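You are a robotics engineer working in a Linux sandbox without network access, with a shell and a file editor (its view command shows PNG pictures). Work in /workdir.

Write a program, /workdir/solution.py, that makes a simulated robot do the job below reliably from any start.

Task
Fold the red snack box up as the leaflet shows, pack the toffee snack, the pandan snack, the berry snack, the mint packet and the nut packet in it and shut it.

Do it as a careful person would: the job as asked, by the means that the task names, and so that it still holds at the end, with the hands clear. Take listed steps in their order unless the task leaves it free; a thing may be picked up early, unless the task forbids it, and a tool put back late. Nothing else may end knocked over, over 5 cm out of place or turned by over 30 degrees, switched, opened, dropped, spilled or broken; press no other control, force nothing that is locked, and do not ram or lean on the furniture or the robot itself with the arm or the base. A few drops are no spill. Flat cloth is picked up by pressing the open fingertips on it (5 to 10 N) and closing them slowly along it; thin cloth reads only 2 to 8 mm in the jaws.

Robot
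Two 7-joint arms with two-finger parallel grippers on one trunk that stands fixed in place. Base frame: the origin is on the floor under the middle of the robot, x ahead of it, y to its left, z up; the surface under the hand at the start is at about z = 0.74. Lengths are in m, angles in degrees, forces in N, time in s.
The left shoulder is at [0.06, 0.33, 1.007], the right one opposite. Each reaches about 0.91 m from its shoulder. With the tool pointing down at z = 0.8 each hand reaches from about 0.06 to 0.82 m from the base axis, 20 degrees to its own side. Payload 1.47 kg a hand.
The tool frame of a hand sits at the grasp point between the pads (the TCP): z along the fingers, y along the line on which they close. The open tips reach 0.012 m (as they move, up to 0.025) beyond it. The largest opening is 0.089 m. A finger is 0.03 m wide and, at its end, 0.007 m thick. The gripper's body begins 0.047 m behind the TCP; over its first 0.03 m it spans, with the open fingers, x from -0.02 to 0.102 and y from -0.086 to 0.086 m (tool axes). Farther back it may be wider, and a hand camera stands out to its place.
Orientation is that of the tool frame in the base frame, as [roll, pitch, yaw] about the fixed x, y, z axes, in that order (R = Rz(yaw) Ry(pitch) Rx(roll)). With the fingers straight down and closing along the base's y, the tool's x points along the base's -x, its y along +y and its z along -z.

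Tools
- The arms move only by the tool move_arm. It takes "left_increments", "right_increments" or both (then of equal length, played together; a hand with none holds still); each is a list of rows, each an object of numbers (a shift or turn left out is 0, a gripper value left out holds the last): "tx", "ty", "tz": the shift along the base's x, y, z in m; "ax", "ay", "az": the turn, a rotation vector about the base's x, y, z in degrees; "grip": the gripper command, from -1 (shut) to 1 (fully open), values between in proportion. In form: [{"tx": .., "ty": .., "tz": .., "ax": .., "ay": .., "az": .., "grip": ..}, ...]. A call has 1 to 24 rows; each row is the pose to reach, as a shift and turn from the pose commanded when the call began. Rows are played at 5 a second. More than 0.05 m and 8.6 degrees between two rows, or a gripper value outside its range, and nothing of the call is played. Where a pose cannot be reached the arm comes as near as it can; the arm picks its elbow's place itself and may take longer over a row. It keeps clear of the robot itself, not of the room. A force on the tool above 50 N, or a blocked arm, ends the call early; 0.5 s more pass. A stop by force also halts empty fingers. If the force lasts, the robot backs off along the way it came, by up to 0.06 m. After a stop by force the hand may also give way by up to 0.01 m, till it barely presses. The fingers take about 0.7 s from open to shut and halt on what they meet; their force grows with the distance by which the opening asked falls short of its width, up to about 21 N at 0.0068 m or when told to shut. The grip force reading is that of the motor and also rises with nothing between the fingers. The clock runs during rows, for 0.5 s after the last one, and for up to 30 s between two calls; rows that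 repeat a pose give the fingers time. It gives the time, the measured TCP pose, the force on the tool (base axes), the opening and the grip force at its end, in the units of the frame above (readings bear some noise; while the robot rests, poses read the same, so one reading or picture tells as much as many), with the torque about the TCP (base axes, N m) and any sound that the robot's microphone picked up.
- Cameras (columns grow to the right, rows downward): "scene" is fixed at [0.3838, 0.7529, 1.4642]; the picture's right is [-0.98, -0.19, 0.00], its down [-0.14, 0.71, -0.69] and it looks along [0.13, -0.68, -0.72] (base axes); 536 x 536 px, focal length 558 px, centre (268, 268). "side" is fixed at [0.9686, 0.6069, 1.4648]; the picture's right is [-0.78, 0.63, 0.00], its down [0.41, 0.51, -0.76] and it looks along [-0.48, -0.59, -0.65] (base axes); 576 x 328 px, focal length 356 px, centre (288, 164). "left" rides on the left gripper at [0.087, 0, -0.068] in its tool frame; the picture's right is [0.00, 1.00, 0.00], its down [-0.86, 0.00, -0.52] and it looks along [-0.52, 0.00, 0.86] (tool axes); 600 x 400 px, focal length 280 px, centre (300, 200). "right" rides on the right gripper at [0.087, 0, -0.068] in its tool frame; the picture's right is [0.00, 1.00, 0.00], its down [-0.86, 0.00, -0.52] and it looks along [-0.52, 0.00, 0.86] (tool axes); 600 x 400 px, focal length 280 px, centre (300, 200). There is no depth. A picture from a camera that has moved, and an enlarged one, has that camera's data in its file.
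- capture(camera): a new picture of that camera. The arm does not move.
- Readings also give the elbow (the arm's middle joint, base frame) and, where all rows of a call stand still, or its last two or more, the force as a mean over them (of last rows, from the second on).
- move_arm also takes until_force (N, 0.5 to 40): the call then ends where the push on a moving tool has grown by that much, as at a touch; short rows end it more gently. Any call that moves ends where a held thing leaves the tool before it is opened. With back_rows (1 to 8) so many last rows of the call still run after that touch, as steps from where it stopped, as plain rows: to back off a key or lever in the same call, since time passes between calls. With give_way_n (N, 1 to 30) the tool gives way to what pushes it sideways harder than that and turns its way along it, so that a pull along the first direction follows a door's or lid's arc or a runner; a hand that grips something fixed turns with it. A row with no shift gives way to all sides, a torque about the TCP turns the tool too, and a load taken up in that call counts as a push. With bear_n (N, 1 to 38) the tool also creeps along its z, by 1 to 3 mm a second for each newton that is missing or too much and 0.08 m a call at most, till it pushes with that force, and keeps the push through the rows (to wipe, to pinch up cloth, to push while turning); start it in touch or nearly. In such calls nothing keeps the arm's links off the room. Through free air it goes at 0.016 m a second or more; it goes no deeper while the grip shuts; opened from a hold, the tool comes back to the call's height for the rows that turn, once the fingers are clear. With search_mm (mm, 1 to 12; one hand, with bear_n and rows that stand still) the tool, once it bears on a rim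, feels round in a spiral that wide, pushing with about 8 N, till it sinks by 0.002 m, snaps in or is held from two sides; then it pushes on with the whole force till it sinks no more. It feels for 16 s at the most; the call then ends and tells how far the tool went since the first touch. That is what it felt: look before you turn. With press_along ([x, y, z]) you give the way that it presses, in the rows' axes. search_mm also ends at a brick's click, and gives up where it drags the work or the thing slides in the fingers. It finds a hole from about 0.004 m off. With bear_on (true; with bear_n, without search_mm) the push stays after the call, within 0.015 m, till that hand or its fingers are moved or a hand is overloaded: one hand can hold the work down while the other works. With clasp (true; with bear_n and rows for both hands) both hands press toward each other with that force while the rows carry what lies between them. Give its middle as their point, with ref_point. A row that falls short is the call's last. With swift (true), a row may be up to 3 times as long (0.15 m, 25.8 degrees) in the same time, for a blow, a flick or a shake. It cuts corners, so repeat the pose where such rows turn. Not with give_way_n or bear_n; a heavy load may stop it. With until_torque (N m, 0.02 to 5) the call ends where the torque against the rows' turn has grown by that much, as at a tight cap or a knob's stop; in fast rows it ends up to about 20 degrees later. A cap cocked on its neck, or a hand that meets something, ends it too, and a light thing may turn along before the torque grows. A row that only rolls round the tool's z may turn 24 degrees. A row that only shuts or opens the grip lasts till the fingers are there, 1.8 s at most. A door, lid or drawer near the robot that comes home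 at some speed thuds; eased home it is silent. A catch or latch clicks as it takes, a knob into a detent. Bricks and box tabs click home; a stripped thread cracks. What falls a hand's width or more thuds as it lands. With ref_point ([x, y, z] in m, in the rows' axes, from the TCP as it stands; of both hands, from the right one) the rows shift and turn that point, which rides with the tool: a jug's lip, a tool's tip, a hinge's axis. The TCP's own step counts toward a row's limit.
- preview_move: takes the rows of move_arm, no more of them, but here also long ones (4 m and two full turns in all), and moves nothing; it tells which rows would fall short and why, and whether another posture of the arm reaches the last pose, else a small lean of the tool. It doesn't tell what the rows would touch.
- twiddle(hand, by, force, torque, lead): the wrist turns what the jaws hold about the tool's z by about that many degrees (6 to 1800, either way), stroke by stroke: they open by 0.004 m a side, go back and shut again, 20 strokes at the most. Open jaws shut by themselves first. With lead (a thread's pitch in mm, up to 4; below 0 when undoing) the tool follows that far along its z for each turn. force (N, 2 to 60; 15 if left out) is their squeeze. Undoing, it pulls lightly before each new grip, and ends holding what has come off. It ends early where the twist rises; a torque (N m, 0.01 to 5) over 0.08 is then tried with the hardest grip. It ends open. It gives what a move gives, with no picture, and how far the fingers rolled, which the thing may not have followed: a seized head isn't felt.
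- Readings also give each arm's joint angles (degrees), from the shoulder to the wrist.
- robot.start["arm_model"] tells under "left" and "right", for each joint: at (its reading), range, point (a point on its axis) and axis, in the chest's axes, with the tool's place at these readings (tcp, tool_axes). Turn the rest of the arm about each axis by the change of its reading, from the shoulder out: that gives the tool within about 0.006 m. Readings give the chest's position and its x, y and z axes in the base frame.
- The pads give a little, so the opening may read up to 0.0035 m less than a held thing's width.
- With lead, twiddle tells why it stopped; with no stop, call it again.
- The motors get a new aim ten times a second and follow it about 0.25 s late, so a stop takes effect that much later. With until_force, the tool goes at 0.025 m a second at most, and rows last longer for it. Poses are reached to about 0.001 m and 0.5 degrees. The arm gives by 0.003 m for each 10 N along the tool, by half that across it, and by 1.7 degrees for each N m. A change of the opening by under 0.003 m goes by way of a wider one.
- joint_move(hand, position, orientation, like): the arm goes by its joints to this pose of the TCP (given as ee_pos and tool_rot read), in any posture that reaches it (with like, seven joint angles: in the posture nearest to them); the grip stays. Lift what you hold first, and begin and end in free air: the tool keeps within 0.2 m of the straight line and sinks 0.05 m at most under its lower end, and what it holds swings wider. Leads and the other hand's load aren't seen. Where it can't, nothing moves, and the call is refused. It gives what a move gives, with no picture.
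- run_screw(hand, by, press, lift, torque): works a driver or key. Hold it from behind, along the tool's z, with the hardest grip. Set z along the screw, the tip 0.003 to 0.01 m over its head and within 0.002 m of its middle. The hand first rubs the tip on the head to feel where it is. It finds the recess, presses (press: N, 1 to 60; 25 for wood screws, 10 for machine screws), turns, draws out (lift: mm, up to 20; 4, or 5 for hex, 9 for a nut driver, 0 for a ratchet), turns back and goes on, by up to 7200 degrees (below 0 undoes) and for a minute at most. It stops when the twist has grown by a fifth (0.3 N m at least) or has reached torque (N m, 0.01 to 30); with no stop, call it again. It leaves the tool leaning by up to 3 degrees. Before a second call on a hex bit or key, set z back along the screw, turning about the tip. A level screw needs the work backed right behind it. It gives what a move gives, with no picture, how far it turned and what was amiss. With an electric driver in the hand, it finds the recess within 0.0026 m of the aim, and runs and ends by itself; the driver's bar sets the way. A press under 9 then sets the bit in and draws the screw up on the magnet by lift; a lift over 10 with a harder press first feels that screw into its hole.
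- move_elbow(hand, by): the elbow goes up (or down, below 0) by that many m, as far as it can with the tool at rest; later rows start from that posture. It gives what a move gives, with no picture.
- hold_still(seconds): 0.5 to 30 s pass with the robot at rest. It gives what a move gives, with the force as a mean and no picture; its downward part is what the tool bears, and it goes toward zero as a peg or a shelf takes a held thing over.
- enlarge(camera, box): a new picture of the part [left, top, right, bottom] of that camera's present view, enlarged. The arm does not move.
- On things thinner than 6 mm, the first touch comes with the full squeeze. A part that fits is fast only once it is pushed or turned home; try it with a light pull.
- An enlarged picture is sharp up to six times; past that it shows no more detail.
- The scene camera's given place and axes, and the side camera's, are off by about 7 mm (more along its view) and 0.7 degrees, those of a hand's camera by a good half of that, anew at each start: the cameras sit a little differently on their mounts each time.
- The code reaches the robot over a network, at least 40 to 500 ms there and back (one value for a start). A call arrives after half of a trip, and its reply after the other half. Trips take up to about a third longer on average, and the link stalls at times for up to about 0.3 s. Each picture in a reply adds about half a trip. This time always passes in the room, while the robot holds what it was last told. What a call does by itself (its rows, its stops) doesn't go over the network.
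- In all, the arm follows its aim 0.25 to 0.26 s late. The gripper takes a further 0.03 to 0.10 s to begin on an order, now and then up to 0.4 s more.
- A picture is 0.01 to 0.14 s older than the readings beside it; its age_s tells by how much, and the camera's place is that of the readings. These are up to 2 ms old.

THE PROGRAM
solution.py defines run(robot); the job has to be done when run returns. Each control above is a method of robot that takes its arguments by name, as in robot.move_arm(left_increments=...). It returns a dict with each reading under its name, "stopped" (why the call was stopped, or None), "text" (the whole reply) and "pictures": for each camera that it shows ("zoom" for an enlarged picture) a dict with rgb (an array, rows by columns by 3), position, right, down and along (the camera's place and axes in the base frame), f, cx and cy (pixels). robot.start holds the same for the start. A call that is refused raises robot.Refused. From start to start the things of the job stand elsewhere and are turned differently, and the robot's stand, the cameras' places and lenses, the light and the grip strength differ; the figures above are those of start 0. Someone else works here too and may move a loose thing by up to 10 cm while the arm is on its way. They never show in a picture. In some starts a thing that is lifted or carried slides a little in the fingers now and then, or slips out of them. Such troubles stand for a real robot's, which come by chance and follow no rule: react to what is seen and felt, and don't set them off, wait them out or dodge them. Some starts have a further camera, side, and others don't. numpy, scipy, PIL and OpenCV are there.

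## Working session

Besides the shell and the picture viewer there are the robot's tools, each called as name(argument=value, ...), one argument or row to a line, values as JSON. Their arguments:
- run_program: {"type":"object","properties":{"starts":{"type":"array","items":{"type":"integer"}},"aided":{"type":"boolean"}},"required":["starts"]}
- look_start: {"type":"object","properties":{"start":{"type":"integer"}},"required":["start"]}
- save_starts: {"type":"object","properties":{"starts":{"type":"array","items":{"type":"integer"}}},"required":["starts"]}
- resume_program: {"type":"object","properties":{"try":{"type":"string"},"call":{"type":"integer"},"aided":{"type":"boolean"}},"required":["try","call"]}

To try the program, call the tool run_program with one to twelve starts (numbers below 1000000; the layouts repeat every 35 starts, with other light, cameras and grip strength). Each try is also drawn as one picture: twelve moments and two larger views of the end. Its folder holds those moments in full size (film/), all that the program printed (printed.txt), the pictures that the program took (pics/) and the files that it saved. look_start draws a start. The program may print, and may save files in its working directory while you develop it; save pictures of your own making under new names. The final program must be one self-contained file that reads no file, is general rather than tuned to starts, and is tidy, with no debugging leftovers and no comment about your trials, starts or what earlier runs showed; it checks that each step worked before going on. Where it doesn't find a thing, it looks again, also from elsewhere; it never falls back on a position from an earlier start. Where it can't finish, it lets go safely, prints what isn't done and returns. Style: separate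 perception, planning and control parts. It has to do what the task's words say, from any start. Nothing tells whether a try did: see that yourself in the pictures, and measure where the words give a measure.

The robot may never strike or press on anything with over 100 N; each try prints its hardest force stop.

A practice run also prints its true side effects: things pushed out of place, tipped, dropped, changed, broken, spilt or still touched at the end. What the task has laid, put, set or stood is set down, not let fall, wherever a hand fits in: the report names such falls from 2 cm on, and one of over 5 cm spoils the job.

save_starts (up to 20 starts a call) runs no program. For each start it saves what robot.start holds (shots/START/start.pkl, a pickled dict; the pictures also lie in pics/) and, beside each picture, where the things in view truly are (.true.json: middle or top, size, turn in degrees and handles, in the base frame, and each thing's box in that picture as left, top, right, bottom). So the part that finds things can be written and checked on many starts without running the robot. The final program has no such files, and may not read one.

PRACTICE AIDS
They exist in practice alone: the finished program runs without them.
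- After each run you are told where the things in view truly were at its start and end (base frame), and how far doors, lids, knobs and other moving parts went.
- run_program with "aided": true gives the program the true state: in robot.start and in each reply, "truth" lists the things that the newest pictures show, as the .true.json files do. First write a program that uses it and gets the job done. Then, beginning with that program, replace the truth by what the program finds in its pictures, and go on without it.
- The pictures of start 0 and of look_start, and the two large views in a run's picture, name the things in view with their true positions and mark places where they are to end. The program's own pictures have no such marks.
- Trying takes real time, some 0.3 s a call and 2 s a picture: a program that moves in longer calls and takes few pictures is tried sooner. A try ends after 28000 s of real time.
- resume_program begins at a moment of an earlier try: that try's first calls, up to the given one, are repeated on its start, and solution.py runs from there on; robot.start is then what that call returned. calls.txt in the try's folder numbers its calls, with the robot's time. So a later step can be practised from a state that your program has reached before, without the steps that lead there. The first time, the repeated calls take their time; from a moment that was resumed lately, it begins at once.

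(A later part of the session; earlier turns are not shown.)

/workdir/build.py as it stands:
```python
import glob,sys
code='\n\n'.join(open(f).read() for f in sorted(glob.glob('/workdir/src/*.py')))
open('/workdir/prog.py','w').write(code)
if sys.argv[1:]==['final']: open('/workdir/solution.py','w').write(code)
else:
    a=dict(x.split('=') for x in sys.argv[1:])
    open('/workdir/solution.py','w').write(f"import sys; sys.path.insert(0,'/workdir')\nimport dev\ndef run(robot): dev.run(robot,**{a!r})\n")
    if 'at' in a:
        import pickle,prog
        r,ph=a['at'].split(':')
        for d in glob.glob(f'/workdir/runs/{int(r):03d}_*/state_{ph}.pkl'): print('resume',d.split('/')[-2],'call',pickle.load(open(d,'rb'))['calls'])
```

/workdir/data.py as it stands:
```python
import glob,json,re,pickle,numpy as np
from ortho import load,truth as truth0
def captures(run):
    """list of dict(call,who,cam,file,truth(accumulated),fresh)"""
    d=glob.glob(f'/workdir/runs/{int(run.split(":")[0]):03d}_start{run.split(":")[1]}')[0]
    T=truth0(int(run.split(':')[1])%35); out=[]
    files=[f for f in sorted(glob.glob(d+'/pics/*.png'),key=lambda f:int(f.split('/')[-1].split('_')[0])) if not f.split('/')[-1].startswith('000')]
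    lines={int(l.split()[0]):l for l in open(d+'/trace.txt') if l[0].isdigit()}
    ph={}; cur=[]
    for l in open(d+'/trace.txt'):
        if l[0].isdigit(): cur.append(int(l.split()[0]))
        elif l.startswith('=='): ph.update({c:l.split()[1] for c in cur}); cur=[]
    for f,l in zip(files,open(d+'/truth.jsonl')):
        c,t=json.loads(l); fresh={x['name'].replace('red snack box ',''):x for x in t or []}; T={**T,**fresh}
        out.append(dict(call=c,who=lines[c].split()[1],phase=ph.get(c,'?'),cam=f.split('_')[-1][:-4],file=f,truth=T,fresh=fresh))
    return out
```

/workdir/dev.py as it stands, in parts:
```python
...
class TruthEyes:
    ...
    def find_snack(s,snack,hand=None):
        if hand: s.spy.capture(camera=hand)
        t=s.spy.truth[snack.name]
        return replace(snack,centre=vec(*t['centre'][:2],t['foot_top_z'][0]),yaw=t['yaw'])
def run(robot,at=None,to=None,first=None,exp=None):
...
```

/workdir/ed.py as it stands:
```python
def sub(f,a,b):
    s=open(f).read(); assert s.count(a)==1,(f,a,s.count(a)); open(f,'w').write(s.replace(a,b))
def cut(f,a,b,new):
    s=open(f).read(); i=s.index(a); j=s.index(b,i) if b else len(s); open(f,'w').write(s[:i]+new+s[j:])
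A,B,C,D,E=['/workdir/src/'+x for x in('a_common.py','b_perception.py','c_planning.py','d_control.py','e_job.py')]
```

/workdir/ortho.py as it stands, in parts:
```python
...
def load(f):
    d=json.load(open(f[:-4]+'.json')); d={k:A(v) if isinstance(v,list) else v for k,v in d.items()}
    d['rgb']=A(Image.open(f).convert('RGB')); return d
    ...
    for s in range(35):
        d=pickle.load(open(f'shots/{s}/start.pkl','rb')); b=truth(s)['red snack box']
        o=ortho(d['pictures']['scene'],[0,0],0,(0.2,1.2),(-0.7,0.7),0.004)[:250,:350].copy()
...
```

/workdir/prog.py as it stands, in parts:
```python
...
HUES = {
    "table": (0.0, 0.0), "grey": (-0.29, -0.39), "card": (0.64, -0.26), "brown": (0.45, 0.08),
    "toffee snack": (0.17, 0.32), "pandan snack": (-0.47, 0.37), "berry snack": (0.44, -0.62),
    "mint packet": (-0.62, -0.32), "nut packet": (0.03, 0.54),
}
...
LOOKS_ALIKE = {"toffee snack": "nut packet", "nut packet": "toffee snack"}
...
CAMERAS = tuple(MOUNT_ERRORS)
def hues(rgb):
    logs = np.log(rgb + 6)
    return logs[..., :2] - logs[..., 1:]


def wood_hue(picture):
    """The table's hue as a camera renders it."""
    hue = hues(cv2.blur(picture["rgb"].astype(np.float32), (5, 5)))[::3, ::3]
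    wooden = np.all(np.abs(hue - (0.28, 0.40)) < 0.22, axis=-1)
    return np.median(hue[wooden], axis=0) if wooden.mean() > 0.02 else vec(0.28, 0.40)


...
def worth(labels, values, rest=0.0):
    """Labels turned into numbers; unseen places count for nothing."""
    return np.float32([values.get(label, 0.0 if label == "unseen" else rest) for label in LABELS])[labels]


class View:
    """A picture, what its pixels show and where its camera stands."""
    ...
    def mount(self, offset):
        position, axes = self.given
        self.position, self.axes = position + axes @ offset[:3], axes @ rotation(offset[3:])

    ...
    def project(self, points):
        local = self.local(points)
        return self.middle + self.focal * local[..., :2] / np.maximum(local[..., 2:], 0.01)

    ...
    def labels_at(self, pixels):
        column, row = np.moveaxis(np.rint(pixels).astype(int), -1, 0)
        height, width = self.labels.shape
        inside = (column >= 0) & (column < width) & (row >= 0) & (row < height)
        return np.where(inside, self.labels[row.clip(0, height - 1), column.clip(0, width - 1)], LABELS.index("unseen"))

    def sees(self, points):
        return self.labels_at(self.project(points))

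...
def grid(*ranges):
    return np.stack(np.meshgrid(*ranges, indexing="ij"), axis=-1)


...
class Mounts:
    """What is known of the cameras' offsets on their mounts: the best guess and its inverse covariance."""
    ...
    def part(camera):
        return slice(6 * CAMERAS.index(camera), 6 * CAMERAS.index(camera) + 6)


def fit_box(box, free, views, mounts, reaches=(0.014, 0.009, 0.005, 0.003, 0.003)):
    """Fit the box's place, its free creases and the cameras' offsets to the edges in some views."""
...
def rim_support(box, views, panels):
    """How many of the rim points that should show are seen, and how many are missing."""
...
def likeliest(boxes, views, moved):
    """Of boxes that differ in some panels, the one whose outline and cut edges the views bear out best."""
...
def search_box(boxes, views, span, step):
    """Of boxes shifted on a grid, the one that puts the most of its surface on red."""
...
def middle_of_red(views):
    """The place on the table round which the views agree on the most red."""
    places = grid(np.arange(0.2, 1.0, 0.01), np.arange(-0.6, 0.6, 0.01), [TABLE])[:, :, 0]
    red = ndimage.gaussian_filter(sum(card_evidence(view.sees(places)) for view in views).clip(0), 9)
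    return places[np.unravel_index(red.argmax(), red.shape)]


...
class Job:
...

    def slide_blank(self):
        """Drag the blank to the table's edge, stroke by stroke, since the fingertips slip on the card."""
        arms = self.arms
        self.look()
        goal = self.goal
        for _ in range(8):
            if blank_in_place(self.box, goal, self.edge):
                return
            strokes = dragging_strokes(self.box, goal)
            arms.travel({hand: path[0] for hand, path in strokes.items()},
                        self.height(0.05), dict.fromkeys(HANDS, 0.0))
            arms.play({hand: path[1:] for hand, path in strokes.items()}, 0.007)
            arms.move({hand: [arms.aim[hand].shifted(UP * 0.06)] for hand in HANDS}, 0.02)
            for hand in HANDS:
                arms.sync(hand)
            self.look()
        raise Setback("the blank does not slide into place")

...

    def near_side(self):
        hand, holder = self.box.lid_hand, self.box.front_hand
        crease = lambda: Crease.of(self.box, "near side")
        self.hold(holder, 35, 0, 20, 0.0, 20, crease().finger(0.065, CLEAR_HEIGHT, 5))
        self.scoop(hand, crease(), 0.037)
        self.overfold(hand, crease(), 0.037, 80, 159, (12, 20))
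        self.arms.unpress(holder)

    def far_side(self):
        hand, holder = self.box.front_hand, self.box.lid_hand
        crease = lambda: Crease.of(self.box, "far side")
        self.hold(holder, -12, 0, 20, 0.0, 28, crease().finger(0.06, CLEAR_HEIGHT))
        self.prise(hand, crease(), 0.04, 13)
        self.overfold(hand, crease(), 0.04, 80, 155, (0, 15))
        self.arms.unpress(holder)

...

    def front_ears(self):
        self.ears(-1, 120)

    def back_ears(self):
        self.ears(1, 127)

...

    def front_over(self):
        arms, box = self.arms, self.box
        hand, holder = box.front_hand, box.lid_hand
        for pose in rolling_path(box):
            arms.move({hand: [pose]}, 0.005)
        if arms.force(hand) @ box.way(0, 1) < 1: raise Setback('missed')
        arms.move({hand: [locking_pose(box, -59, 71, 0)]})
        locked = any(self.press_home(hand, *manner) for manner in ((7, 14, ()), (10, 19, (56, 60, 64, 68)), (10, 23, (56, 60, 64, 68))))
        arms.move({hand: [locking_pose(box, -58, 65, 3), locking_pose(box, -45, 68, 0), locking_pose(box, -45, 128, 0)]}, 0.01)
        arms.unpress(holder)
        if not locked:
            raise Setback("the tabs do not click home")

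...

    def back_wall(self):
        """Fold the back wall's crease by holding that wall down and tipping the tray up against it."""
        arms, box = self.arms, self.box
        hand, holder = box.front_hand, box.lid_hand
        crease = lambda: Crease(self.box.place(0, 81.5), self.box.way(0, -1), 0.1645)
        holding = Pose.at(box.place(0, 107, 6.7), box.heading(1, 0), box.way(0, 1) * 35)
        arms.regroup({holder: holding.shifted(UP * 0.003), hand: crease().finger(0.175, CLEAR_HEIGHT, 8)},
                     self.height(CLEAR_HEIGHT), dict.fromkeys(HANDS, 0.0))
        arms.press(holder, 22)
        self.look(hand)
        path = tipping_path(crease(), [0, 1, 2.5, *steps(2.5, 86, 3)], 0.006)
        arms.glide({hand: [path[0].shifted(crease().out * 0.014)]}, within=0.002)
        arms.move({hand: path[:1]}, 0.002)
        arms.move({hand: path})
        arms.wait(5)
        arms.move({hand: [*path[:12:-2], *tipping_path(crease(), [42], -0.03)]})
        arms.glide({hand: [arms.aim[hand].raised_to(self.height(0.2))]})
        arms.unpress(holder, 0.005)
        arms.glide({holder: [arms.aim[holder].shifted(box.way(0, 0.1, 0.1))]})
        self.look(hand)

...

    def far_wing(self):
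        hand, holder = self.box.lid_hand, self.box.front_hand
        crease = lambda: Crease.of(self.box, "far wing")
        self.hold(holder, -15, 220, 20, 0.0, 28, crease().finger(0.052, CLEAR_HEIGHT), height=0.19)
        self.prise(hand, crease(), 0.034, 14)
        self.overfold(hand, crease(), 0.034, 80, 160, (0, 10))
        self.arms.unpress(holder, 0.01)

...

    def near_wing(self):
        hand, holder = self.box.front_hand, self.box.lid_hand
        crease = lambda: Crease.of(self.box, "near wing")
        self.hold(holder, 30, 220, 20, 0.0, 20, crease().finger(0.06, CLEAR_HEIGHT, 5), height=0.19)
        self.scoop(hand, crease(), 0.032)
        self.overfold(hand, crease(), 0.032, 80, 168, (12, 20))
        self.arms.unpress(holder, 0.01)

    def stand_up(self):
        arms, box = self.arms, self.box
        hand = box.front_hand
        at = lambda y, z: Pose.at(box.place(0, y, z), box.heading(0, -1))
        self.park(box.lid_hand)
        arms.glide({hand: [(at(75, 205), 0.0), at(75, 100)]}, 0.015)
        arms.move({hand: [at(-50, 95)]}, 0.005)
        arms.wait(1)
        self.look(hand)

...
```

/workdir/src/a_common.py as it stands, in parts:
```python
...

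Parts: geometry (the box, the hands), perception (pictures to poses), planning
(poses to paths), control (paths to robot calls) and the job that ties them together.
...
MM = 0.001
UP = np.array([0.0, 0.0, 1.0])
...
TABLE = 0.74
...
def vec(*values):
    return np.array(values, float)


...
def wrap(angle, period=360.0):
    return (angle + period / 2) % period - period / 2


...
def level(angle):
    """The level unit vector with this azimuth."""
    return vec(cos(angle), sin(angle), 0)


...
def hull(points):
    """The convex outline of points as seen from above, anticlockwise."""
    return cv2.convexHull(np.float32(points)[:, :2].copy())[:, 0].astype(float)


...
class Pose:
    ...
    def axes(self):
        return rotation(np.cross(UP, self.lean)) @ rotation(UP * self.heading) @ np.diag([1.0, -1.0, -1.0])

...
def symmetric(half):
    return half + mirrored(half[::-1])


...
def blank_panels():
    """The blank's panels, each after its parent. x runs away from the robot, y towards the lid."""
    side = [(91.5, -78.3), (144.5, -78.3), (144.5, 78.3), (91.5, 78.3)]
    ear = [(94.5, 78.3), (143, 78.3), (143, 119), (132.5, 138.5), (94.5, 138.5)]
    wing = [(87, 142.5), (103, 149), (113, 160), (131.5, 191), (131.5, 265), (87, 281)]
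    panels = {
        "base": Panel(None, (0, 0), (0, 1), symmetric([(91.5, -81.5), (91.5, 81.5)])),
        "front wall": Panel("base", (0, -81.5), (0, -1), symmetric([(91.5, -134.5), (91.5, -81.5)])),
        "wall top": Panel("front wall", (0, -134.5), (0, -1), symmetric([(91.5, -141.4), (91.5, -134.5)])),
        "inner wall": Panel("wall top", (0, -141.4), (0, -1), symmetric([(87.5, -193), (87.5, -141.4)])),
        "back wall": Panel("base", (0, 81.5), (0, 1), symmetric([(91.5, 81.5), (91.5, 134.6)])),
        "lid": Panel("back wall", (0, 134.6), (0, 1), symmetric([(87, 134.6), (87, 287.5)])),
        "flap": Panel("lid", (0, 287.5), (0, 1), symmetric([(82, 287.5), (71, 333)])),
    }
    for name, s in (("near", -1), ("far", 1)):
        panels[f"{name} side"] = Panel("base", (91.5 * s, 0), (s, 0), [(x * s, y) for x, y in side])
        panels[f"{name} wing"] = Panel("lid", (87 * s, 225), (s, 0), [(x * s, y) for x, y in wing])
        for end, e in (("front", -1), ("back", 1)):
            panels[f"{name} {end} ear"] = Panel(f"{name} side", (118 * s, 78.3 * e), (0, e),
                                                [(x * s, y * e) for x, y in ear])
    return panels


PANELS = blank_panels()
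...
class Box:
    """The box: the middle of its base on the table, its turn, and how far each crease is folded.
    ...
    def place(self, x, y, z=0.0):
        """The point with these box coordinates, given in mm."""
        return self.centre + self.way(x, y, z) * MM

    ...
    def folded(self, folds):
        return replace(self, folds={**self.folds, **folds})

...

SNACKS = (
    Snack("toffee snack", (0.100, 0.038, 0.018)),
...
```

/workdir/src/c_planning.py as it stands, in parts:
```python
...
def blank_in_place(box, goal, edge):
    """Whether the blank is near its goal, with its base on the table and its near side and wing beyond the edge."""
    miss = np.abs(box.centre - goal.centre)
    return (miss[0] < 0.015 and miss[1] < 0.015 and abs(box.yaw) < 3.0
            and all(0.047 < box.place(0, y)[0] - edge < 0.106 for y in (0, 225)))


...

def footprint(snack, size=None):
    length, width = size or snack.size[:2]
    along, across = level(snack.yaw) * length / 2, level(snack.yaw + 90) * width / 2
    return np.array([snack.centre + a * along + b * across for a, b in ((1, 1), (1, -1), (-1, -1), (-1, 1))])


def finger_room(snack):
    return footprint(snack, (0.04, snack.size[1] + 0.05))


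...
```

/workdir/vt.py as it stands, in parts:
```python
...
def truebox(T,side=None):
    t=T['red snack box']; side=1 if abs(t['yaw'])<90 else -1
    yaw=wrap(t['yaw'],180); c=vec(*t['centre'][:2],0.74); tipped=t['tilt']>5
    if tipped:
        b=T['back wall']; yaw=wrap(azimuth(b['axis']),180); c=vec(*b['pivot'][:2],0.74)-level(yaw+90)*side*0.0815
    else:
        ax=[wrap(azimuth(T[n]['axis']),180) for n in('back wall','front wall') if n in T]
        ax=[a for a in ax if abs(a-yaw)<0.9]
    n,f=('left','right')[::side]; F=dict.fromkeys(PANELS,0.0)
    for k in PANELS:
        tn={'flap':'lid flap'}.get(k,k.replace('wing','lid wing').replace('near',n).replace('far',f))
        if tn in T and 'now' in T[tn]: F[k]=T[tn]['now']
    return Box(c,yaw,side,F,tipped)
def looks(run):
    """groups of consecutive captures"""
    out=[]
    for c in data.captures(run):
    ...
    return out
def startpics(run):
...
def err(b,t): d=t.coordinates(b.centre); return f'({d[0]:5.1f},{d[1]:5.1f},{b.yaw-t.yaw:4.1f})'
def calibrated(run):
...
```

```bash
cd /workdir && python - <<'E'
from ed import *
sub(A,"wing = [(87, 142.5), (103, 149), (113, 160), (131.5, 191), (131.5, 265), (87, 281)]","wing = [(87, 141), (103.5, 147.6), (114.2, 159.2), (125, 177), (132, 191), (132, 264.6), (87, 282)]")
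sub(A,"(143, 119), (132.5, 138.5), (94.5, 138.5)]","(143, 119), (132.5, 139), (94.5, 139)]")
sub(A,"symmetric([(91.5, -141.4), (91.5, -134.5)])","symmetric([(89, -141.4), (89, -134.5)])")
sub(A,"symmetric([(87.5, -193), (87.5, -141.4)])","symmetric([(86, -193.3), (89, -141.4)])")
sub(A,"symmetric([(87, 134.6), (87, 287.5)])","symmetric([(88, 134.6), (88, 287.5)])")
E
python build.py
cat > t.py <<'E'
from vt import *
MOVED={'near_side':['near side','near front ear','near back ear'],'far_side':['far side','far front ear','far back ear'],'front_ears':['near front ear','far front ear'],'back_ears':['near back ear','far back ear'],'back_wall':['back wall'],'near_wing':['near wing'],'far_wing':['far wing'],'flap':['flap'],'stand_up':['back wall']}
SH={n:''.join(w[0] for w in n.split()) for n in PANELS}
for run in sys.argv[1:]:
    b,M,mk=calibrated(run); print('#',run)
    for L in looks(run)[3:]:
        c=L[-1]; insp=any('inspect' in x['who'] for x in L); T=truebox(c['truth'],0); t0=time.time(); ph=c['phase']
        if ph in('pack','clear') or ph=='shut' and not insp: continue
        V=mk(L); t1=time.time()
        if ph=='slide_blank': b=search_box([replace(b,yaw=b.yaw+d) for d in range(-30,31,6)],V,0.15,0.015); b,_=fit_box(b,(),V,M,(0.025,0.018,0.012,0.008,0.005,0.003,0.003)); continue
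        free=[]
        if insp:
            H=V[:2]
            if ph=='front_over': b=b.folded({'front wall':90,'wall top':80,'inner wall':99,'near side':89,'far side':89,'near front ear':90,'far front ear':90})
            if ph=='back_wall': b=replace(b,tipped=True)
            if ph=='stand_up': b=replace(b,tipped=False)
            if ph=='shut': b=b.folded({'back wall':88,'lid':92,'flap':88})
            for n in MOVED.get(ph,[]):
                b=likeliest([b.folded({n:a}) for a in range(-40 if 'ear' in n else 0,121,5)],H,[n])
            free=[n for n in PANELS if abs(b.folds[n])>3 or n in MOVED.get(ph,[])]
        b,_=fit_box(b,free,V,M)
        print(f"{ph[:10]:10s}{'I' if insp else 'h'}",err(b,T),' '.join(f'{SH[n]}{b.folds[n]:.0f}/{T.folds[n]:.0f}' for n in free if n in MOVED.get(ph,[]) or abs(b.folds[n]-T.folds[n])>3),[tuple(map(int,rim_support(b,[v],range(15)))) for v in V],f'{time.time()-t1:.1f}s')
E
python t.py 60:7 60:10
```

```text
# 60:7
near_side h ( -1.0,  0.1, 0.3)  [(151, 10), (169, 30)] 0.1s
near_side I ( -1.3,  0.8, 0.1) ns84/85 nfe-14/-13 nbe-13/0 [(175, 30), (185, 16), (192, 19)] 0.3s
far_side  h ( -0.5, -0.1, 0.1)  [(131, 15), (148, 55)] 0.1s
far_side  I ( -1.2,  0.3,-0.2) fs86/85 ffe-14/-14 fbe-15/0 [(182, 31), (195, 18), (207, 14)] 0.3s
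front_earsh ( -1.2, -0.1,-0.2)  [(62, 39), (190, 28)] 0.1s
front_earsI ( -1.4,  0.1,-0.1) nfe80/80 ffe79/79 [(150, 26), (204, 28), (208, 13)] 0.2s
back_ears h ( -1.0, -0.3,-0.1)  [(46, 8), (183, 32)] 0.1s
back_ears I ( -0.9,  0.1,-0.1) nbe83/-12 fbe82/-14 [(178, 27), (181, 29), (198, 19)] 0.2s
front_up  h ( -0.9, -0.4,-0.2)  [(89, 8), (179, 36)] 0.1s
front_overI ( -0.7,  0.3, 0.4) wt66/81 nfe85/90 ffe85/90 [(222, 37), (176, 19), (227, 33)] 0.1s
back_wall h ( -0.9, -0.6, 0.3)  [(119, 20), (220, 52)] 0.0s
back_wall h ( -0.4, -0.0, 0.4)  [(42, 110), (116, 141)] 0.0s
back_wall I ( -0.8, -0.3, 0.3) wt66/79 iw96/100 bw37/-0 nfe79/90 ffe79/90 fbe85/82 [(183, 16), (177, 23), (197, 29)] 0.2s
near_wing h ( -2.0,  0.3,-0.4)  [(102, 20), (182, 49)] 0.0s
near_wing I ( -1.7,  0.1,-0.4) wt67/79 iw96/100 nw93/94 nfe78/90 ffe78/90 [(206, 26), (164, 38), (208, 23)] 0.2s
far_wing  h ( -1.6,  0.1,-0.1)  [(101, 15), (164, 63)] 0.1s
far_wing  I ( -1.1,  0.1, 0.1) wt68/79 iw96/100 nfe78/90 fw98/97 ffe78/90 [(208, 21), (174, 41), (221, 23)] 0.1s
flap      h ( -1.2,  0.5, 0.1)  [(80, 4), (192, 45)] 0.0s
flap      I ( -0.0,  0.6, 0.1) fw86/90 wt69/79 iw96/100 f74/73 nfe77/90 ffe77/90 [(203, 36), (174, 45), (244, 36)] 0.2s
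stand_up  h ( -2.0, 10.5,-1.5)  [(0, 59), (15, 263)] 0.0s
stand_up  I ( -1.4,  0.8, 0.3) fw85/90 wt61/79 iw96/100 bw37/38 nfe79/90 ffe79/90 [(227, 57), (142, 43), (255, 33)] 0.2s
shut      I ( -1.1, -0.1, 0.3) wt55/79 iw95/100 bw94/37 l83/-0 f89/73 nfe84/90 ffe84/90 [(153, 96), (159, 49), (166, 86)] 0.1s
?         I ( -1.1,  0.6, 0.2) fw87/90 wt51/79 iw95/100 bw99/89 l79/93 nfe85/90 ffe86/90 [(244, 43), (143, 30), (243, 24)] 0.1s
# 60:10
near_side h (  0.4,  1.0,-0.2)  [(131, 31), (183, 22)] 0.0s
near_side I (  0.1,  0.0, 0.3) ns84/84 nfe-12/-12 nbe-13/0 [(184, 17), (196, 20), (143, 46)] 0.3s
far_side  h (  0.3, -0.2, 0.3)  [(134, 33), (155, 50)] 0.1s
far_side  I (  0.2,  0.8, 0.2) fs85/84 ffe-13/-12 fbe-12/0 [(185, 23), (201, 24), (142, 54)] 0.3s
front_earsh (  0.9,  0.4, 0.2)  [(58, 32), (159, 50)] 0.1s
front_earsI ( -0.3,  0.4, 0.3) nfe77/77 ffe78/79 [(198, 23), (178, 21), (138, 49)] 0.2s
back_ears h (  0.0,  0.1, 0.2)  [(49, 23), (160, 38)] 0.1s
back_ears I (  0.2,  0.6, 0.3) nbe82/-12 fbe82/-12 [(186, 22), (192, 16), (141, 51)] 0.2s
front_up  h (  0.2, -0.1, 0.3)  [(86, 20), (156, 56)] 0.1s
front_overI (  0.2,  0.4,-0.0) wt69/82 nfe86/90 ffe86/90 [(179, 18), (251, 16), (155, 104)] 0.1s
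back_wall h (  0.1, -0.8, 0.1)  [(116, 30), (205, 67)] 0.0s
back_wall h (  3.5,  0.6,-0.8)  [(44, 116), (129, 135)] 0.0s
back_wall I (  1.3,  0.6,-0.3) wt70/80 bw37/-0 nfe79/90 ffe79/90 [(178, 33), (197, 24), (129, 130)] 0.2s
near_wing h (  0.0,  1.1, 0.1)  [(106, 20), (172, 107)] 0.1s
near_wing I (  0.1,  0.4, 0.3) wt70/80 nw93/93 nfe78/90 ffe78/90 [(166, 43), (207, 23), (112, 158)] 0.2s
far_wing  h (  0.7,  0.4,-0.1)  [(97, 17), (106, 189)] 0.0s
far_wing  I (  0.8,  1.1,-0.2) wt71/80 nfe78/90 fw96/96 ffe78/90 [(166, 55), (197, 26), (95, 168)] 0.2s
flap      h (  1.5,  0.2,-0.4)  [(78, 6), (94, 197)] 0.0s
flap      I (  2.0, -2.3,-0.5) wt71/80 f71/74 nfe78/90 ffe78/90 [(172, 46), (180, 33), (105, 180)] 0.2s
stand_up  h ( -1.7,-21.2,-1.3)  [(0, 46), (48, 200)] 0.1s
stand_up  I ( -0.5,  0.5,-0.2) wt64/80 bw37/38 nfe77/90 ffe77/90 [(138, 53), (237, 55), (120, 120)] 0.2s
?         I (  0.3,162.1, 0.1) wt64/80 nw92/96 nfe77/90 fw96/93 ffe77/90 [(0, 185), (0, 292), (0, 244)] 0.1s
?         h (  0.3,162.1, 0.1)  [(0, 260)] 0.0s
```

```bash
cd /workdir && python - <<'E'
from ed import *
open(B,'a').write('''

# -- the table and the snacks --

def table_edge(views):
    """How far ahead the table begins."""
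    ahead = np.arange(0.15, 0.75, 0.002)
    places = grid(ahead, np.arange(-0.45, 0.45, 0.01), [TABLE])[:, :, 0]
    wood = sum(worth(view.sees(places), {"table": 1.0, "grey": -1.0}) for view in views).sum(axis=1)
    return ahead[ndimage.gaussian_filter1d(wood, 3, order=1).argmax()]


def snack_body(snack):
    """Points whose hull is the snack's shape; a bar's wrapper tapers to its sealed ends."""
    length, width, height = snack.size
    face = (length - 0.03, width - 0.008) if length > 2 * width else (length, width)
    return np.vstack([footprint(snack, face), footprint(snack) + UP * height / 2, footprint(snack, face) + UP * height])


def snack_spots(snack, view, middle, span):
    """The places near a middle at which a view shows the most of a snack's colour."""
    offsets = np.arange(-span, span, 0.005)
    places = grid(offsets, offsets, [snack.size[2] / 2])[:, :, 0] + middle
    own = worth(view.sees(places), {snack.name: 1.0})
    density = ndimage.gaussian_filter(own, 3)
    for _ in range(2):
        peak = np.unravel_index(density.argmax(), density.shape)
        if density[peak] < 0.1:
            return
        near = np.linalg.norm(places - places[peak], axis=-1) < 0.7 * max(snack.size)
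        yield np.average(places[near], axis=0, weights=own[near] + 1e-9) - UP * snack.size[2] / 2
        density[near] = 0


def fit_snack(snack, view):
    """Lay a snack's outline over its colour near its given place. Gives the snack and how well it fits, up to 1."""
    values = {**dict.fromkeys(HUES, -1.0), **dict.fromkeys((each.name for each in SNACKS), -0.2),
              "grey": 0.2, LOOKS_ALIKE.get(snack.name): 0.5, snack.name: 1.0}
    pixels = view.project(footprint(snack, (0.18, 0.18)))
    corner = np.floor(pixels.min(axis=0)).clip(-100)
    size = (pixels.max(axis=0) - corner).clip(1, 800).astype(int)
    labels = view.labels_at(grid(np.arange(size[0]), np.arange(size[1])).transpose(1, 0, 2) + corner)
    evidence = worth(labels, values)

    def cover(each):
        outline = np.rint(hull(view.project(snack_body(each)) - corner) * 16).astype(np.int32)
        return cv2.fillConvexPoly(np.zeros(labels.shape, np.uint8), outline, 1, shift=4)

    def score(each):
        return cv2.mean(evidence, cover(each))[0]

    snack = max((replace(snack, yaw=yaw) for yaw in range(0, 180, 15)), key=score)
    for step in (8, 8, 4, 4, 2, 2, 1, 1):
        for way in (level(snack.yaw), level(snack.yaw + 90)):
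            snack = max((replace(snack, centre=snack.centre + way * i * step * MM) for i in (0, -1, 1)), key=score)
        snack = max((replace(snack, yaw=snack.yaw + i * step) for i in (0, -1, 1)), key=score)
    inside = cover(snack) > 0
    around = (cover(replace(snack, size=np.add(snack.size, (0.04, 0.04, 0)))) > 0) & ~inside
    if not inside.any():
        return snack, 0.0
    return snack, evidence[inside].mean() - 2 * evidence[around].clip(0.3).mean() + 0.6
''')
cut(C,'def footprint(','def finger_room','')
sub(A,'''SNACKS = (''','''def footprint(snack, size=None):
    length, width = size or snack.size[:2]
    along, across = level(snack.yaw) * length / 2, level(snack.yaw + 90) * width / 2
    return np.array([snack.centre + a * along + b * across for a, b in ((1, 1), (1, -1), (-1, -1), (-1, 1))])


SNACKS = (''')
E
python build.py
cat > t.py <<'E'
from vt import *
def report(v,T,tag):
    out=[]
    for k in SNACKS:
        t=T[k.name]; tc=vec(*t['centre'][:2],t['foot_top_z'][0])
        for spot in snack_spots(k,v,vec(0.6,0,TABLE),0.75):
            s,q=fit_snack(replace(k,centre=spot),v); d=np.linalg.norm(s.centre-tc)*1000
            out.append(f"{k.name[:3]}{'' if d<25 else '!'}{q:.2f}"+(f"({d:.0f},{wrap(s.yaw-t['yaw'],180):.0f})" if d<25 else ''))
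    print(tag,' '.join(out))
for run in '60:5 60:7 60:10 60:13 60:17 60:30'.split():
    b,M,mk=calibrated(run); T=truth0(int(run.split(':')[1])); t0=time.time(); V=mk(looks(run)[2])
    print(run,'edge',table_edge(V[:2]).round(3),table_edge(mk(looks(run)[1])[:2]).round(3))
    for v in V: report(v,T,'  '+v.camera)
    print('  ',round(time.time()-t0,1))
E
python t.py
```

```text
60:5 edge 0.32 0.32
  left min0.81(2,-1) min0.81(1,-1) nut0.76(3,1) nut0.76(2,-1)
  right tof!0.01 pan0.79(1,-1) pan0.78(1,2) ber0.78(2,0)
  scene tof0.57(0,3) tof0.57(2,7) ber0.45(6,10) ber!-0.04 min0.84(0,-4) min0.84(2,0) nut0.86(0,-1) nut0.84(1,0)
   0.5
60:7 edge 0.42 0.422
  left tof!-0.09 ber!0.05 min0.91(1,0) min0.91(1,1) nut0.81(0,2) nut0.81(0,0)
  right tof0.39(2,0) tof0.39(2,0) pan0.70(0,0) pan0.71(0,0) ber0.77(0,1) ber0.77(1,0)
  scene tof0.40(2,-2) tof0.39(3,-2) pan0.65(0,-5) pan0.67(1,-3) ber0.65(1,3) ber0.65(2,1) min0.77(2,-3) min0.77(2,-2) nut0.17(8,-6) nut0.17(7,-3)
   0.5
60:10 edge 0.372 0.374
  left tof!-0.14 ber!0.02 min0.84(1,1) min0.83(1,4) nut0.76(0,0) nut0.77(1,-1)
  right tof0.46(1,-4) tof0.47(1,1) pan0.77(0,-1) pan0.76(1,1) ber0.76(1,1) ber0.75(2,0) min!-0.25 nut!0.24 nut!0.07
  scene tof0.61(1,-2) tof0.61(1,0) pan0.76(1,0) ber0.81(1,-1) ber!0.04 min0.71(2,1) min0.72(2,-4) nut0.69(1,-5) nut0.38(7,-45)
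   0.5
60:13 edge 0.42 0.42
  left ber!-0.03 min0.86(4,1) min0.86(3,1) nut0.44(3,-2) nut0.44(2,-1)
  right tof0.22(10,-10) tof0.27(3,0) pan0.73(1,0) pan0.73(1,0) ber0.82(1,0) ber0.82(1,0) nut!-0.15
  scene tof0.28(3,1) tof!0.20 pan0.79(1,-1) ber0.79(2,2) ber0.80(1,1) min0.71(3,3) min0.70(5,6) nut0.80(5,-4) nut0.66(6,44)
   0.5
60:17 edge 0.322 0.322
  left tof!-0.01 ber!0.03 min0.81(2,0) min0.82(1,-1) nut0.78(3,0) nut0.77(3,0)
  right tof0.38(2,1) tof0.38(1,0) pan0.67(2,-1) pan0.67(1,0) ber0.73(1,0) ber0.73(1,0) nut!-0.18 nut!0.15
  scene tof0.50(23,-2) tof!0.03 ber!0.30 min0.84(2,-1) min0.82(2,5) nut0.85(3,-3) nut0.54(3,62)
   0.6
60:30 edge 0.372 0.372
  left tof!-0.12 ber!-0.05 min0.86(1,-1) min0.87(2,-1) nut0.79(1,0) nut0.79(2,0)
  right tof0.49(1,0) tof0.49(1,1) pan0.55(1,0) pan0.54(2,0) ber0.75(1,1) ber0.74(2,0) min!0.08 nut!0.20
  scene tof!0.20 pan0.22(17,-59) ber!-0.17 min0.79(5,12) min0.52(7,-70) nut0.70(1,2) nut0.70(1,7)
   0.6
```

```bash
cd /workdir && cat >> vt.py <<'E'
PAL=np.uint8([(150,120,80),(200,200,200),(255,0,0),(90,0,90),(255,140,0),(0,200,0),(255,0,255),(0,255,255),(255,255,0),(255,255,255),(0,0,0),(0,0,255)])
def crop(v,rgb,P,half=45,size=220):
    u,w=np.rint(v.project(np.asarray(P))).astype(int); out=[]
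    for a in(rgb,PAL[v.labels]):
        a=cv2.copyMakeBorder(a,300,300,300,300,0)[w+300-half:w+300+half,u+300-half:u+300+half]; out.append(cv2.resize(a,(size,size),interpolation=cv2.INTER_NEAREST))
    return np.vstack(out)
E
cat > t.py <<'E'
from vt import *
ims=[]
for run,name in (('60:13','toffee snack'),('60:7','toffee snack'),('60:17','toffee snack'),('60:10','toffee snack'),('60:13','nut packet')):
    b,M,mk=calibrated(run); T=truth0(int(run.split(':')[1])); L=looks(run)[2]; V=mk(L); i=int(name[0]=='t')
    rgb=load(L[i]['file'])['rgb']; ims.append(crop(V[i],rgb,T[name]['centre']))
    if run=='60:13': ims.append(crop(V[2],load(L[2]['file'])['rgb'],T[name]['centre'],30))
    for v,c in zip(V,L):
        p=load(c['file']); h=hues(cv2.GaussianBlur(p['rgb'].astype(np.float32),(0,0),.8))-wood_hue(startpics(run)[c['cam']])
        m=cv2.erode((v.labels==0).astype(np.uint8),np.ones((9,9)))>0
        print(run,c['cam'],np.percentile(h[m],[.1,1,50,99,99.9],axis=0).T.round(2).tolist())
Image.fromarray(np.hstack(ims)).save('pics/a.jpg',quality=90)
E
python t.py
```

```text
60:13 left [[-0.11, -0.1, -0.0, 0.05, 0.05], [-0.14, -0.13, 0.01, 0.06, 0.07]]
60:13 right [[-0.08, -0.06, -0.01, 0.04, 0.05], [-0.11, -0.09, -0.01, 0.05, 0.07]]
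60:13 scene [[-0.1, -0.08, -0.0, 0.05, 0.06], [-0.11, -0.1, -0.0, 0.07, 0.09]]
60:7 left [[-0.11, -0.1, -0.0, 0.05, 0.05], [-0.15, -0.14, -0.0, 0.05, 0.06]]
60:7 right [[-0.07, -0.06, -0.01, 0.04, 0.05], [-0.11, -0.09, -0.01, 0.05, 0.07]]
60:7 scene [[-0.05, -0.03, 0.0, 0.04, 0.05], [-0.1, -0.07, 0.01, 0.06, 0.09]]
60:17 left [[-0.11, -0.09, -0.01, 0.04, 0.05], [-0.13, -0.12, -0.01, 0.04, 0.05]]
60:17 right [[-0.06, -0.05, -0.0, 0.04, 0.05], [-0.11, -0.09, -0.0, 0.05, 0.07]]
60:17 scene [[-0.03, -0.03, -0.0, 0.04, 0.05], [-0.05, -0.04, -0.0, 0.05, 0.06]]
60:10 left [[-0.11, -0.1, -0.0, 0.05, 0.05], [-0.14, -0.13, 0.0, 0.05, 0.06]]
60:10 right [[-0.08, -0.07, -0.0, 0.04, 0.05], [-0.1, -0.08, -0.0, 0.06, 0.07]]
60:10 scene [[-0.13, -0.1, -0.0, 0.05, 0.06], [-0.13, -0.12, 0.0, 0.06, 0.07]]
60:13 left [[-0.11, -0.1, -0.0, 0.05, 0.05], [-0.14, -0.13, 0.01, 0.06, 0.07]]
60:13 right [[-0.08, -0.06, -0.01, 0.04, 0.05], [-0.11, -0.09, -0.01, 0.05, 0.07]]
60:13 scene [[-0.1, -0.08, -0.0, 0.05, 0.06], [-0.11, -0.1, -0.0, 0.07, 0.09]]
```

View /workdir/pics/a.jpg

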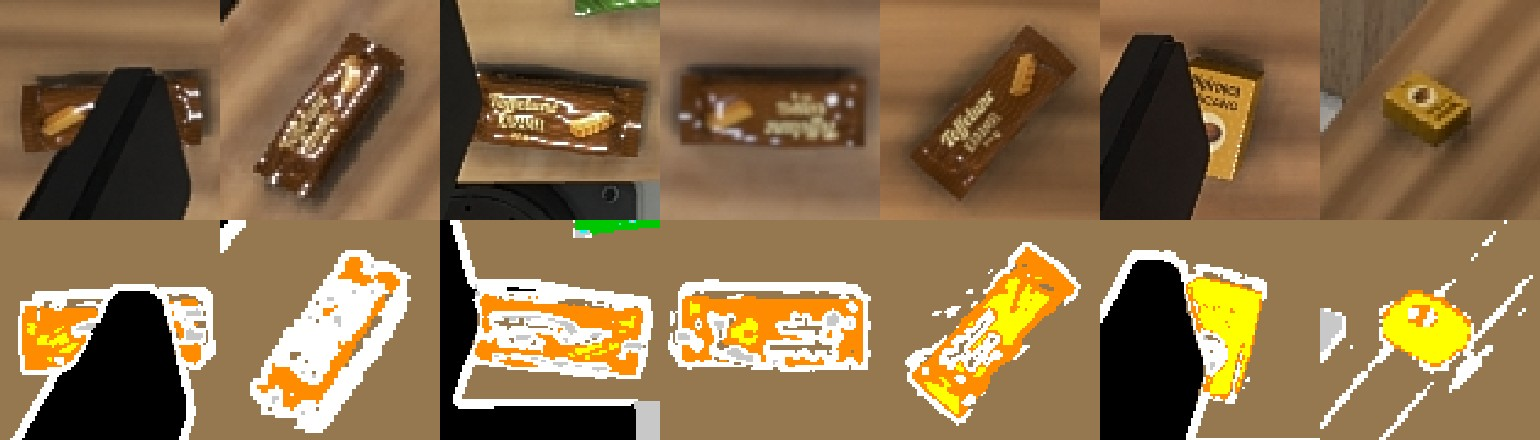

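```bash
cd /workdir && python - <<'E'
from ed import *
sub(B,'"table": (0.0, 0.0), "grey"','"table": (-0.04, -0.06), "grey"')
sub(B,'''              "grey": 0.2, LOOKS''','''              "grey": 0.2, "print": 0.3, LOOKS''')
sub(B,'''        near = np.linalg.norm(places - places[peak], axis=-1) < 0.7 * max(snack.size)''','''        near = np.linalg.norm(places - places[peak], axis=-1) < 0.06''')
E
python build.py
cat > t.py <<'E'
from vt import *
import collections
good=collections.defaultdict(list); bad=collections.defaultdict(list)
for s in range(35):
    d=pickle.load(open(f'shots/{s}/start.pkl','rb')); T=truth0(s); P=d['pictures']; M=Mounts()
    V=[View(c,P[c],wood_hue(P[c]),np.zeros(6)) for c in CAMERAS]; tb=truebox(T)
    mid=middle_of_red(V); res=[]
    for side in(1,-1):
        b=search_box([Box(mid-level(y+90)*side*0.06,y,side) for y in range(-90,90,6)],V,0.06,0.012)
        b,m=fit_box(b,(),V,M,(0.025,0.018,0.012,0.008,0.005,0.003,0.003)); res.append((rim_support(b,V,range(15)),b,m))
    sup,b,M=max(res,key=lambda r:r[0][0])
    for v in V: v.mount(M.offsets[M.part(v.camera)])
    if b.lid_side!=tb.lid_side or np.linalg.norm(b.centre-tb.centre)>0.007 or sup[0]<300: print(s,'BOX',err(b,tb),sup)
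    for k in SNACKS:
        if k.name not in T: continue
        t=T[k.name]; tc=vec(*t['centre'][:2],t['foot_top_z'][0]); g=0
        for v in V:
            for spot in snack_spots(k,v,vec(0.6,0,TABLE),0.75):
                r,q=fit_snack(replace(k,centre=spot),v); dd=np.linalg.norm(r.centre-tc)
                if dd<0.03: g=max(g,q)
                elif q>.2: bad[k.name].append((round(float(q),2),s,v.camera[0],r.centre[:2].round(2).tolist()))
        good[k.name].append(round(float(g),2))
for k in SNACKS: print(k.name,sorted(good[k.name])[:20],'\n   bad',sorted(bad[k.name])[::-1][:5])
for run in '57:0 57:3 57:33 57:4 60:5 60:7 60:13 60:17 60:30'.split():
    if run[:2]=='60': b,M,mk=calibrated(run)
    else:
        P=startpics(run); mk=lambda L:[View(c['cam'],load(c['file']),wood_hue(P[c['cam']]),np.zeros(6)) for c in L]
    out=[]
    for c in data.captures(run):
        if c['cam']=='scene' or not(c['who'].endswith('pick') or c['who'].endswith('put')): continue
        v=mk([c])[0]; T=c['truth']
        aim=v.position+v.axes@vec(0,.1,1)*.19
        k=min(SNACKS,key=lambda k:np.linalg.norm((vec(*T[k.name]['centre'])-aim)*[1,1,0])-T[k.name]['centre'][2]); t=T[k.name]; tc=vec(*t['centre'][:2],t['foot_top_z'][0])
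        r,q=max((fit_snack(replace(k,centre=p),v) for p in snack_spots(k,v,tc,0.1)),key=lambda x:x[1],default=(None,0))
        d=(r.centre-tc)*1000
        out.append(f"{k.name[:1]}{c['who'][-3:-2]}{q:.2f}({d@level(t['yaw']):.0f},{d@level(t['yaw']+90):.0f},{wrap(r.yaw-t['yaw'],180):.0f})")
    print(run,' '.join(out))
E
python t.py
```

```text
20 BOX ( -1.1, -3.4,-0.8) (np.int64(297), np.int64(9))
26 BOX (  3.7, -6.2,-0.5) (np.int64(571), np.int64(23))
31 BOX ( -1.3,-10.2,-0.2) (np.int64(433), np.int64(53))
toffee snack [0.38, 0.44, 0.54, 0.54, 0.56, 0.57, 0.61, 0.62, 0.62, 0.63, 0.64, 0.64, 0.65, 0.65, 0.66, 0.67, 0.67, 0.67, 0.67, 0.67] 
   bad [(0.48, 12, 's', [0.68, 0.36]), (0.41, 20, 's', [0.75, 0.53]), (0.4, 18, 'l', [0.64, 0.34]), (0.35, 30, 's', [0.64, 0.44]), (0.3, 10, 's', [0.48, 0.48])]
pandan snack [0.67, 0.71, 0.71, 0.72, 0.72, 0.73, 0.73, 0.74, 0.75, 0.75, 0.76, 0.76, 0.76, 0.76, 0.76, 0.76, 0.77, 0.77, 0.77, 0.77] 
   bad []
berry snack [0.68, 0.7, 0.74, 0.76, 0.76, 0.76, 0.77, 0.78, 0.78, 0.78, 0.79, 0.79, 0.79, 0.79, 0.8, 0.8, 0.8, 0.81, 0.81, 0.81] 
   bad [(0.49, 29, 's', [0.67, -0.24]), (0.22, 17, 's', [0.71, -0.35])]
mint packet [0.77, 0.77, 0.78, 0.78, 0.78, 0.78, 0.79, 0.8, 0.8, 0.81, 0.81, 0.81, 0.82, 0.82, 0.82, 0.83, 0.83, 0.83, 0.83, 0.83] 
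   bad []
nut packet [0.67, 0.69, 0.76, 0.77, 0.78, 0.79, 0.79, 0.8, 0.81, 0.82, 0.82, 0.82, 0.82, 0.82, 0.82, 0.82, 0.83, 0.83, 0.83, 0.84] 
   bad [(0.53, 16, 's', [0.63, -0.4]), (0.53, 14, 'r', [0.4, -0.27]), (0.52, 25, 'r', [0.39, -0.37]), (0.52, 14, 's', [0.4, -0.28]), (0.5, 9, 'r', [0.43, -0.27])]
57:0 bi0.72(1,1,0) bp0.72(0,3,0) ti0.56(-0,-2,0) tp0.53(-1,-2,0) pi0.60(1,2,-1) pp0.66(1,2,0) bi0.72(1,2,0) bp0.71(1,1,0) mi0.72(-2,1,0) mp0.79(-4,1,0) ni0.74(4,-2,-1) mp0.55(-4,1,-2)
57:3 ti0.57(-6,-1,-1) tp0.59(-1,-1,-1) ti0.58(-2,-1,-1) tp0.55(-7,-1,0) pi0.68(-7,-1,0) pp0.71(-1,-1,-1) bi0.68(0,2,0) bp0.68(1,1,0) mi0.81(-2,2,0) pp0.09(3,1,2) ni0.79(0,-2,0) np0.68(3,-2,1)
57:33 ti0.63(-0,-3,0) tp0.43(-1,-4,0) pi0.78(1,3,0) pp0.73(2,5,0) bi0.74(-0,-5,0) bi0.72(-0,-5,0) bp0.75(-1,-4,-1) mi0.70(2,3,0) pp-0.06(-14,5,5) ni0.76(4,1,0) ni0.78(2,3,-1) ni0.78(3,2,-1) np0.57(3,3,-1)
57:4 ti0.60(-3,5,0) tp0.64(-3,6,1) ti0.58(-2,5,0) tp0.57(-2,5,-1) pi0.76(-2,5,-1) pp0.73(-2,5,0) bi0.76(-2,5,-1) bp0.75(-2,5,0) mi0.70(0,-4,1) mi0.71(1,-4,1) pp0.02(-5,-5,-2) ni0.69(-1,4,0) np0.67(1,4,0)
60:5 ti0.60(1,0,0) tp0.60(0,1,0) bi0.76(0,-0,0) bp0.77(1,-2,0) ti0.60(0,1,-1) tp0.51(1,-1,0) pi0.76(0,0,-1) pp0.68(1,-1,1) bi0.76(1,-1,0) bp0.74(1,0,0) mi0.66(-1,2,0) mp0.79(-2,0,0) ni0.73(2,-0,1) np0.66(2,0,0)
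60:7 ti0.64(0,-0,-1) tp0.61(-0,1,1) ti0.64(-1,1,0) tp0.50(1,-0,0) pi0.73(-0,-1,-1) pp0.69(1,-0,0) bi0.71(-0,-0,0) bp0.75(1,-0,0) mi0.65(1,-1,0) pp0.10(5,1,0) ni0.70(-1,-1,1) np0.68(-1,-1,0)
60:13 ti0.61(0,1,0) tp0.62(-0,1,0) ti0.58(0,0,0) tp0.50(1,1,0) pi0.70(1,-1,0) pp0.68(1,1,0) bi0.70(1,-0,0) bp0.74(0,1,-1) mi0.81(-2,-1,0) pp0.09(5,1,1) ni0.54(1,-2,1) np0.72(1,0,1)
60:17 ni0.78(1,1,0) ni0.43(-5,-6,84) ni0.73(0,0,0) np0.09(2,-1,2) ti0.64(-1,-1,0) tp0.50(1,1,0) pi0.60(1,-0,0) pp0.67(-0,0,-1) bi0.69(-0,1,0) bp0.73(0,-1,-1) mi0.80(1,1,0) pp0.08(4,3,-6) ni0.08(1,-1,0) np0.70(1,-0,0)
60:30 pi0.72(-1,-1,0) pp0.64(1,-1,0) mi0.63(-1,0,-1) mp0.79(0,1,0) ti0.52(-1,0,0) tp0.52(1,1,0) pi0.68(1,-0,0) pp0.68(0,-1,-1) bi0.73(-0,1,0) bp0.77(0,1,0) mi0.80(0,1,0) pp0.07(5,2,-7) ni0.81(0,1,0) np0.68(2,-1,1)
```

```bash
cd /workdir && cat > t.py <<'E'
from vt import *
run='60:17'; b,M,mk=calibrated(run); ims=[]
for c in data.captures(run):
    if c['cam']!='left' or not(c['who'].endswith('pick') or c['who'].endswith('put')): continue
    v=mk([c])[0]; ims.append(crop(v,load(c['file'])['rgb'],c['truth']['nut packet']['centre'],90)); print(c['call'],c['who'],c['truth']['nut packet']['centre'],c['truth']['nut packet']['yaw'])
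Image.fromarray(np.hstack(ims)).save('pics/a.jpg',quality=90)
E
python t.py
```

```text
20 clear.pick [0.617, 0.252, 0.75] -58.0
26 clear.pick [0.622, 0.341, 0.75] -56.0
28 clear.pick [0.622, 0.341, 0.75] -56.0
36 clear.put [0.58, 0.339, 0.75] 0.0
371 pack.pick [0.58, 0.339, 0.75] 0.0
380 pack.put [0.58, 0.339, 0.75] 0.0
382 pack.pick [0.58, 0.339, 0.75] 0.0
391 pack.put [0.39, -0.008, 0.771] -90.0
```

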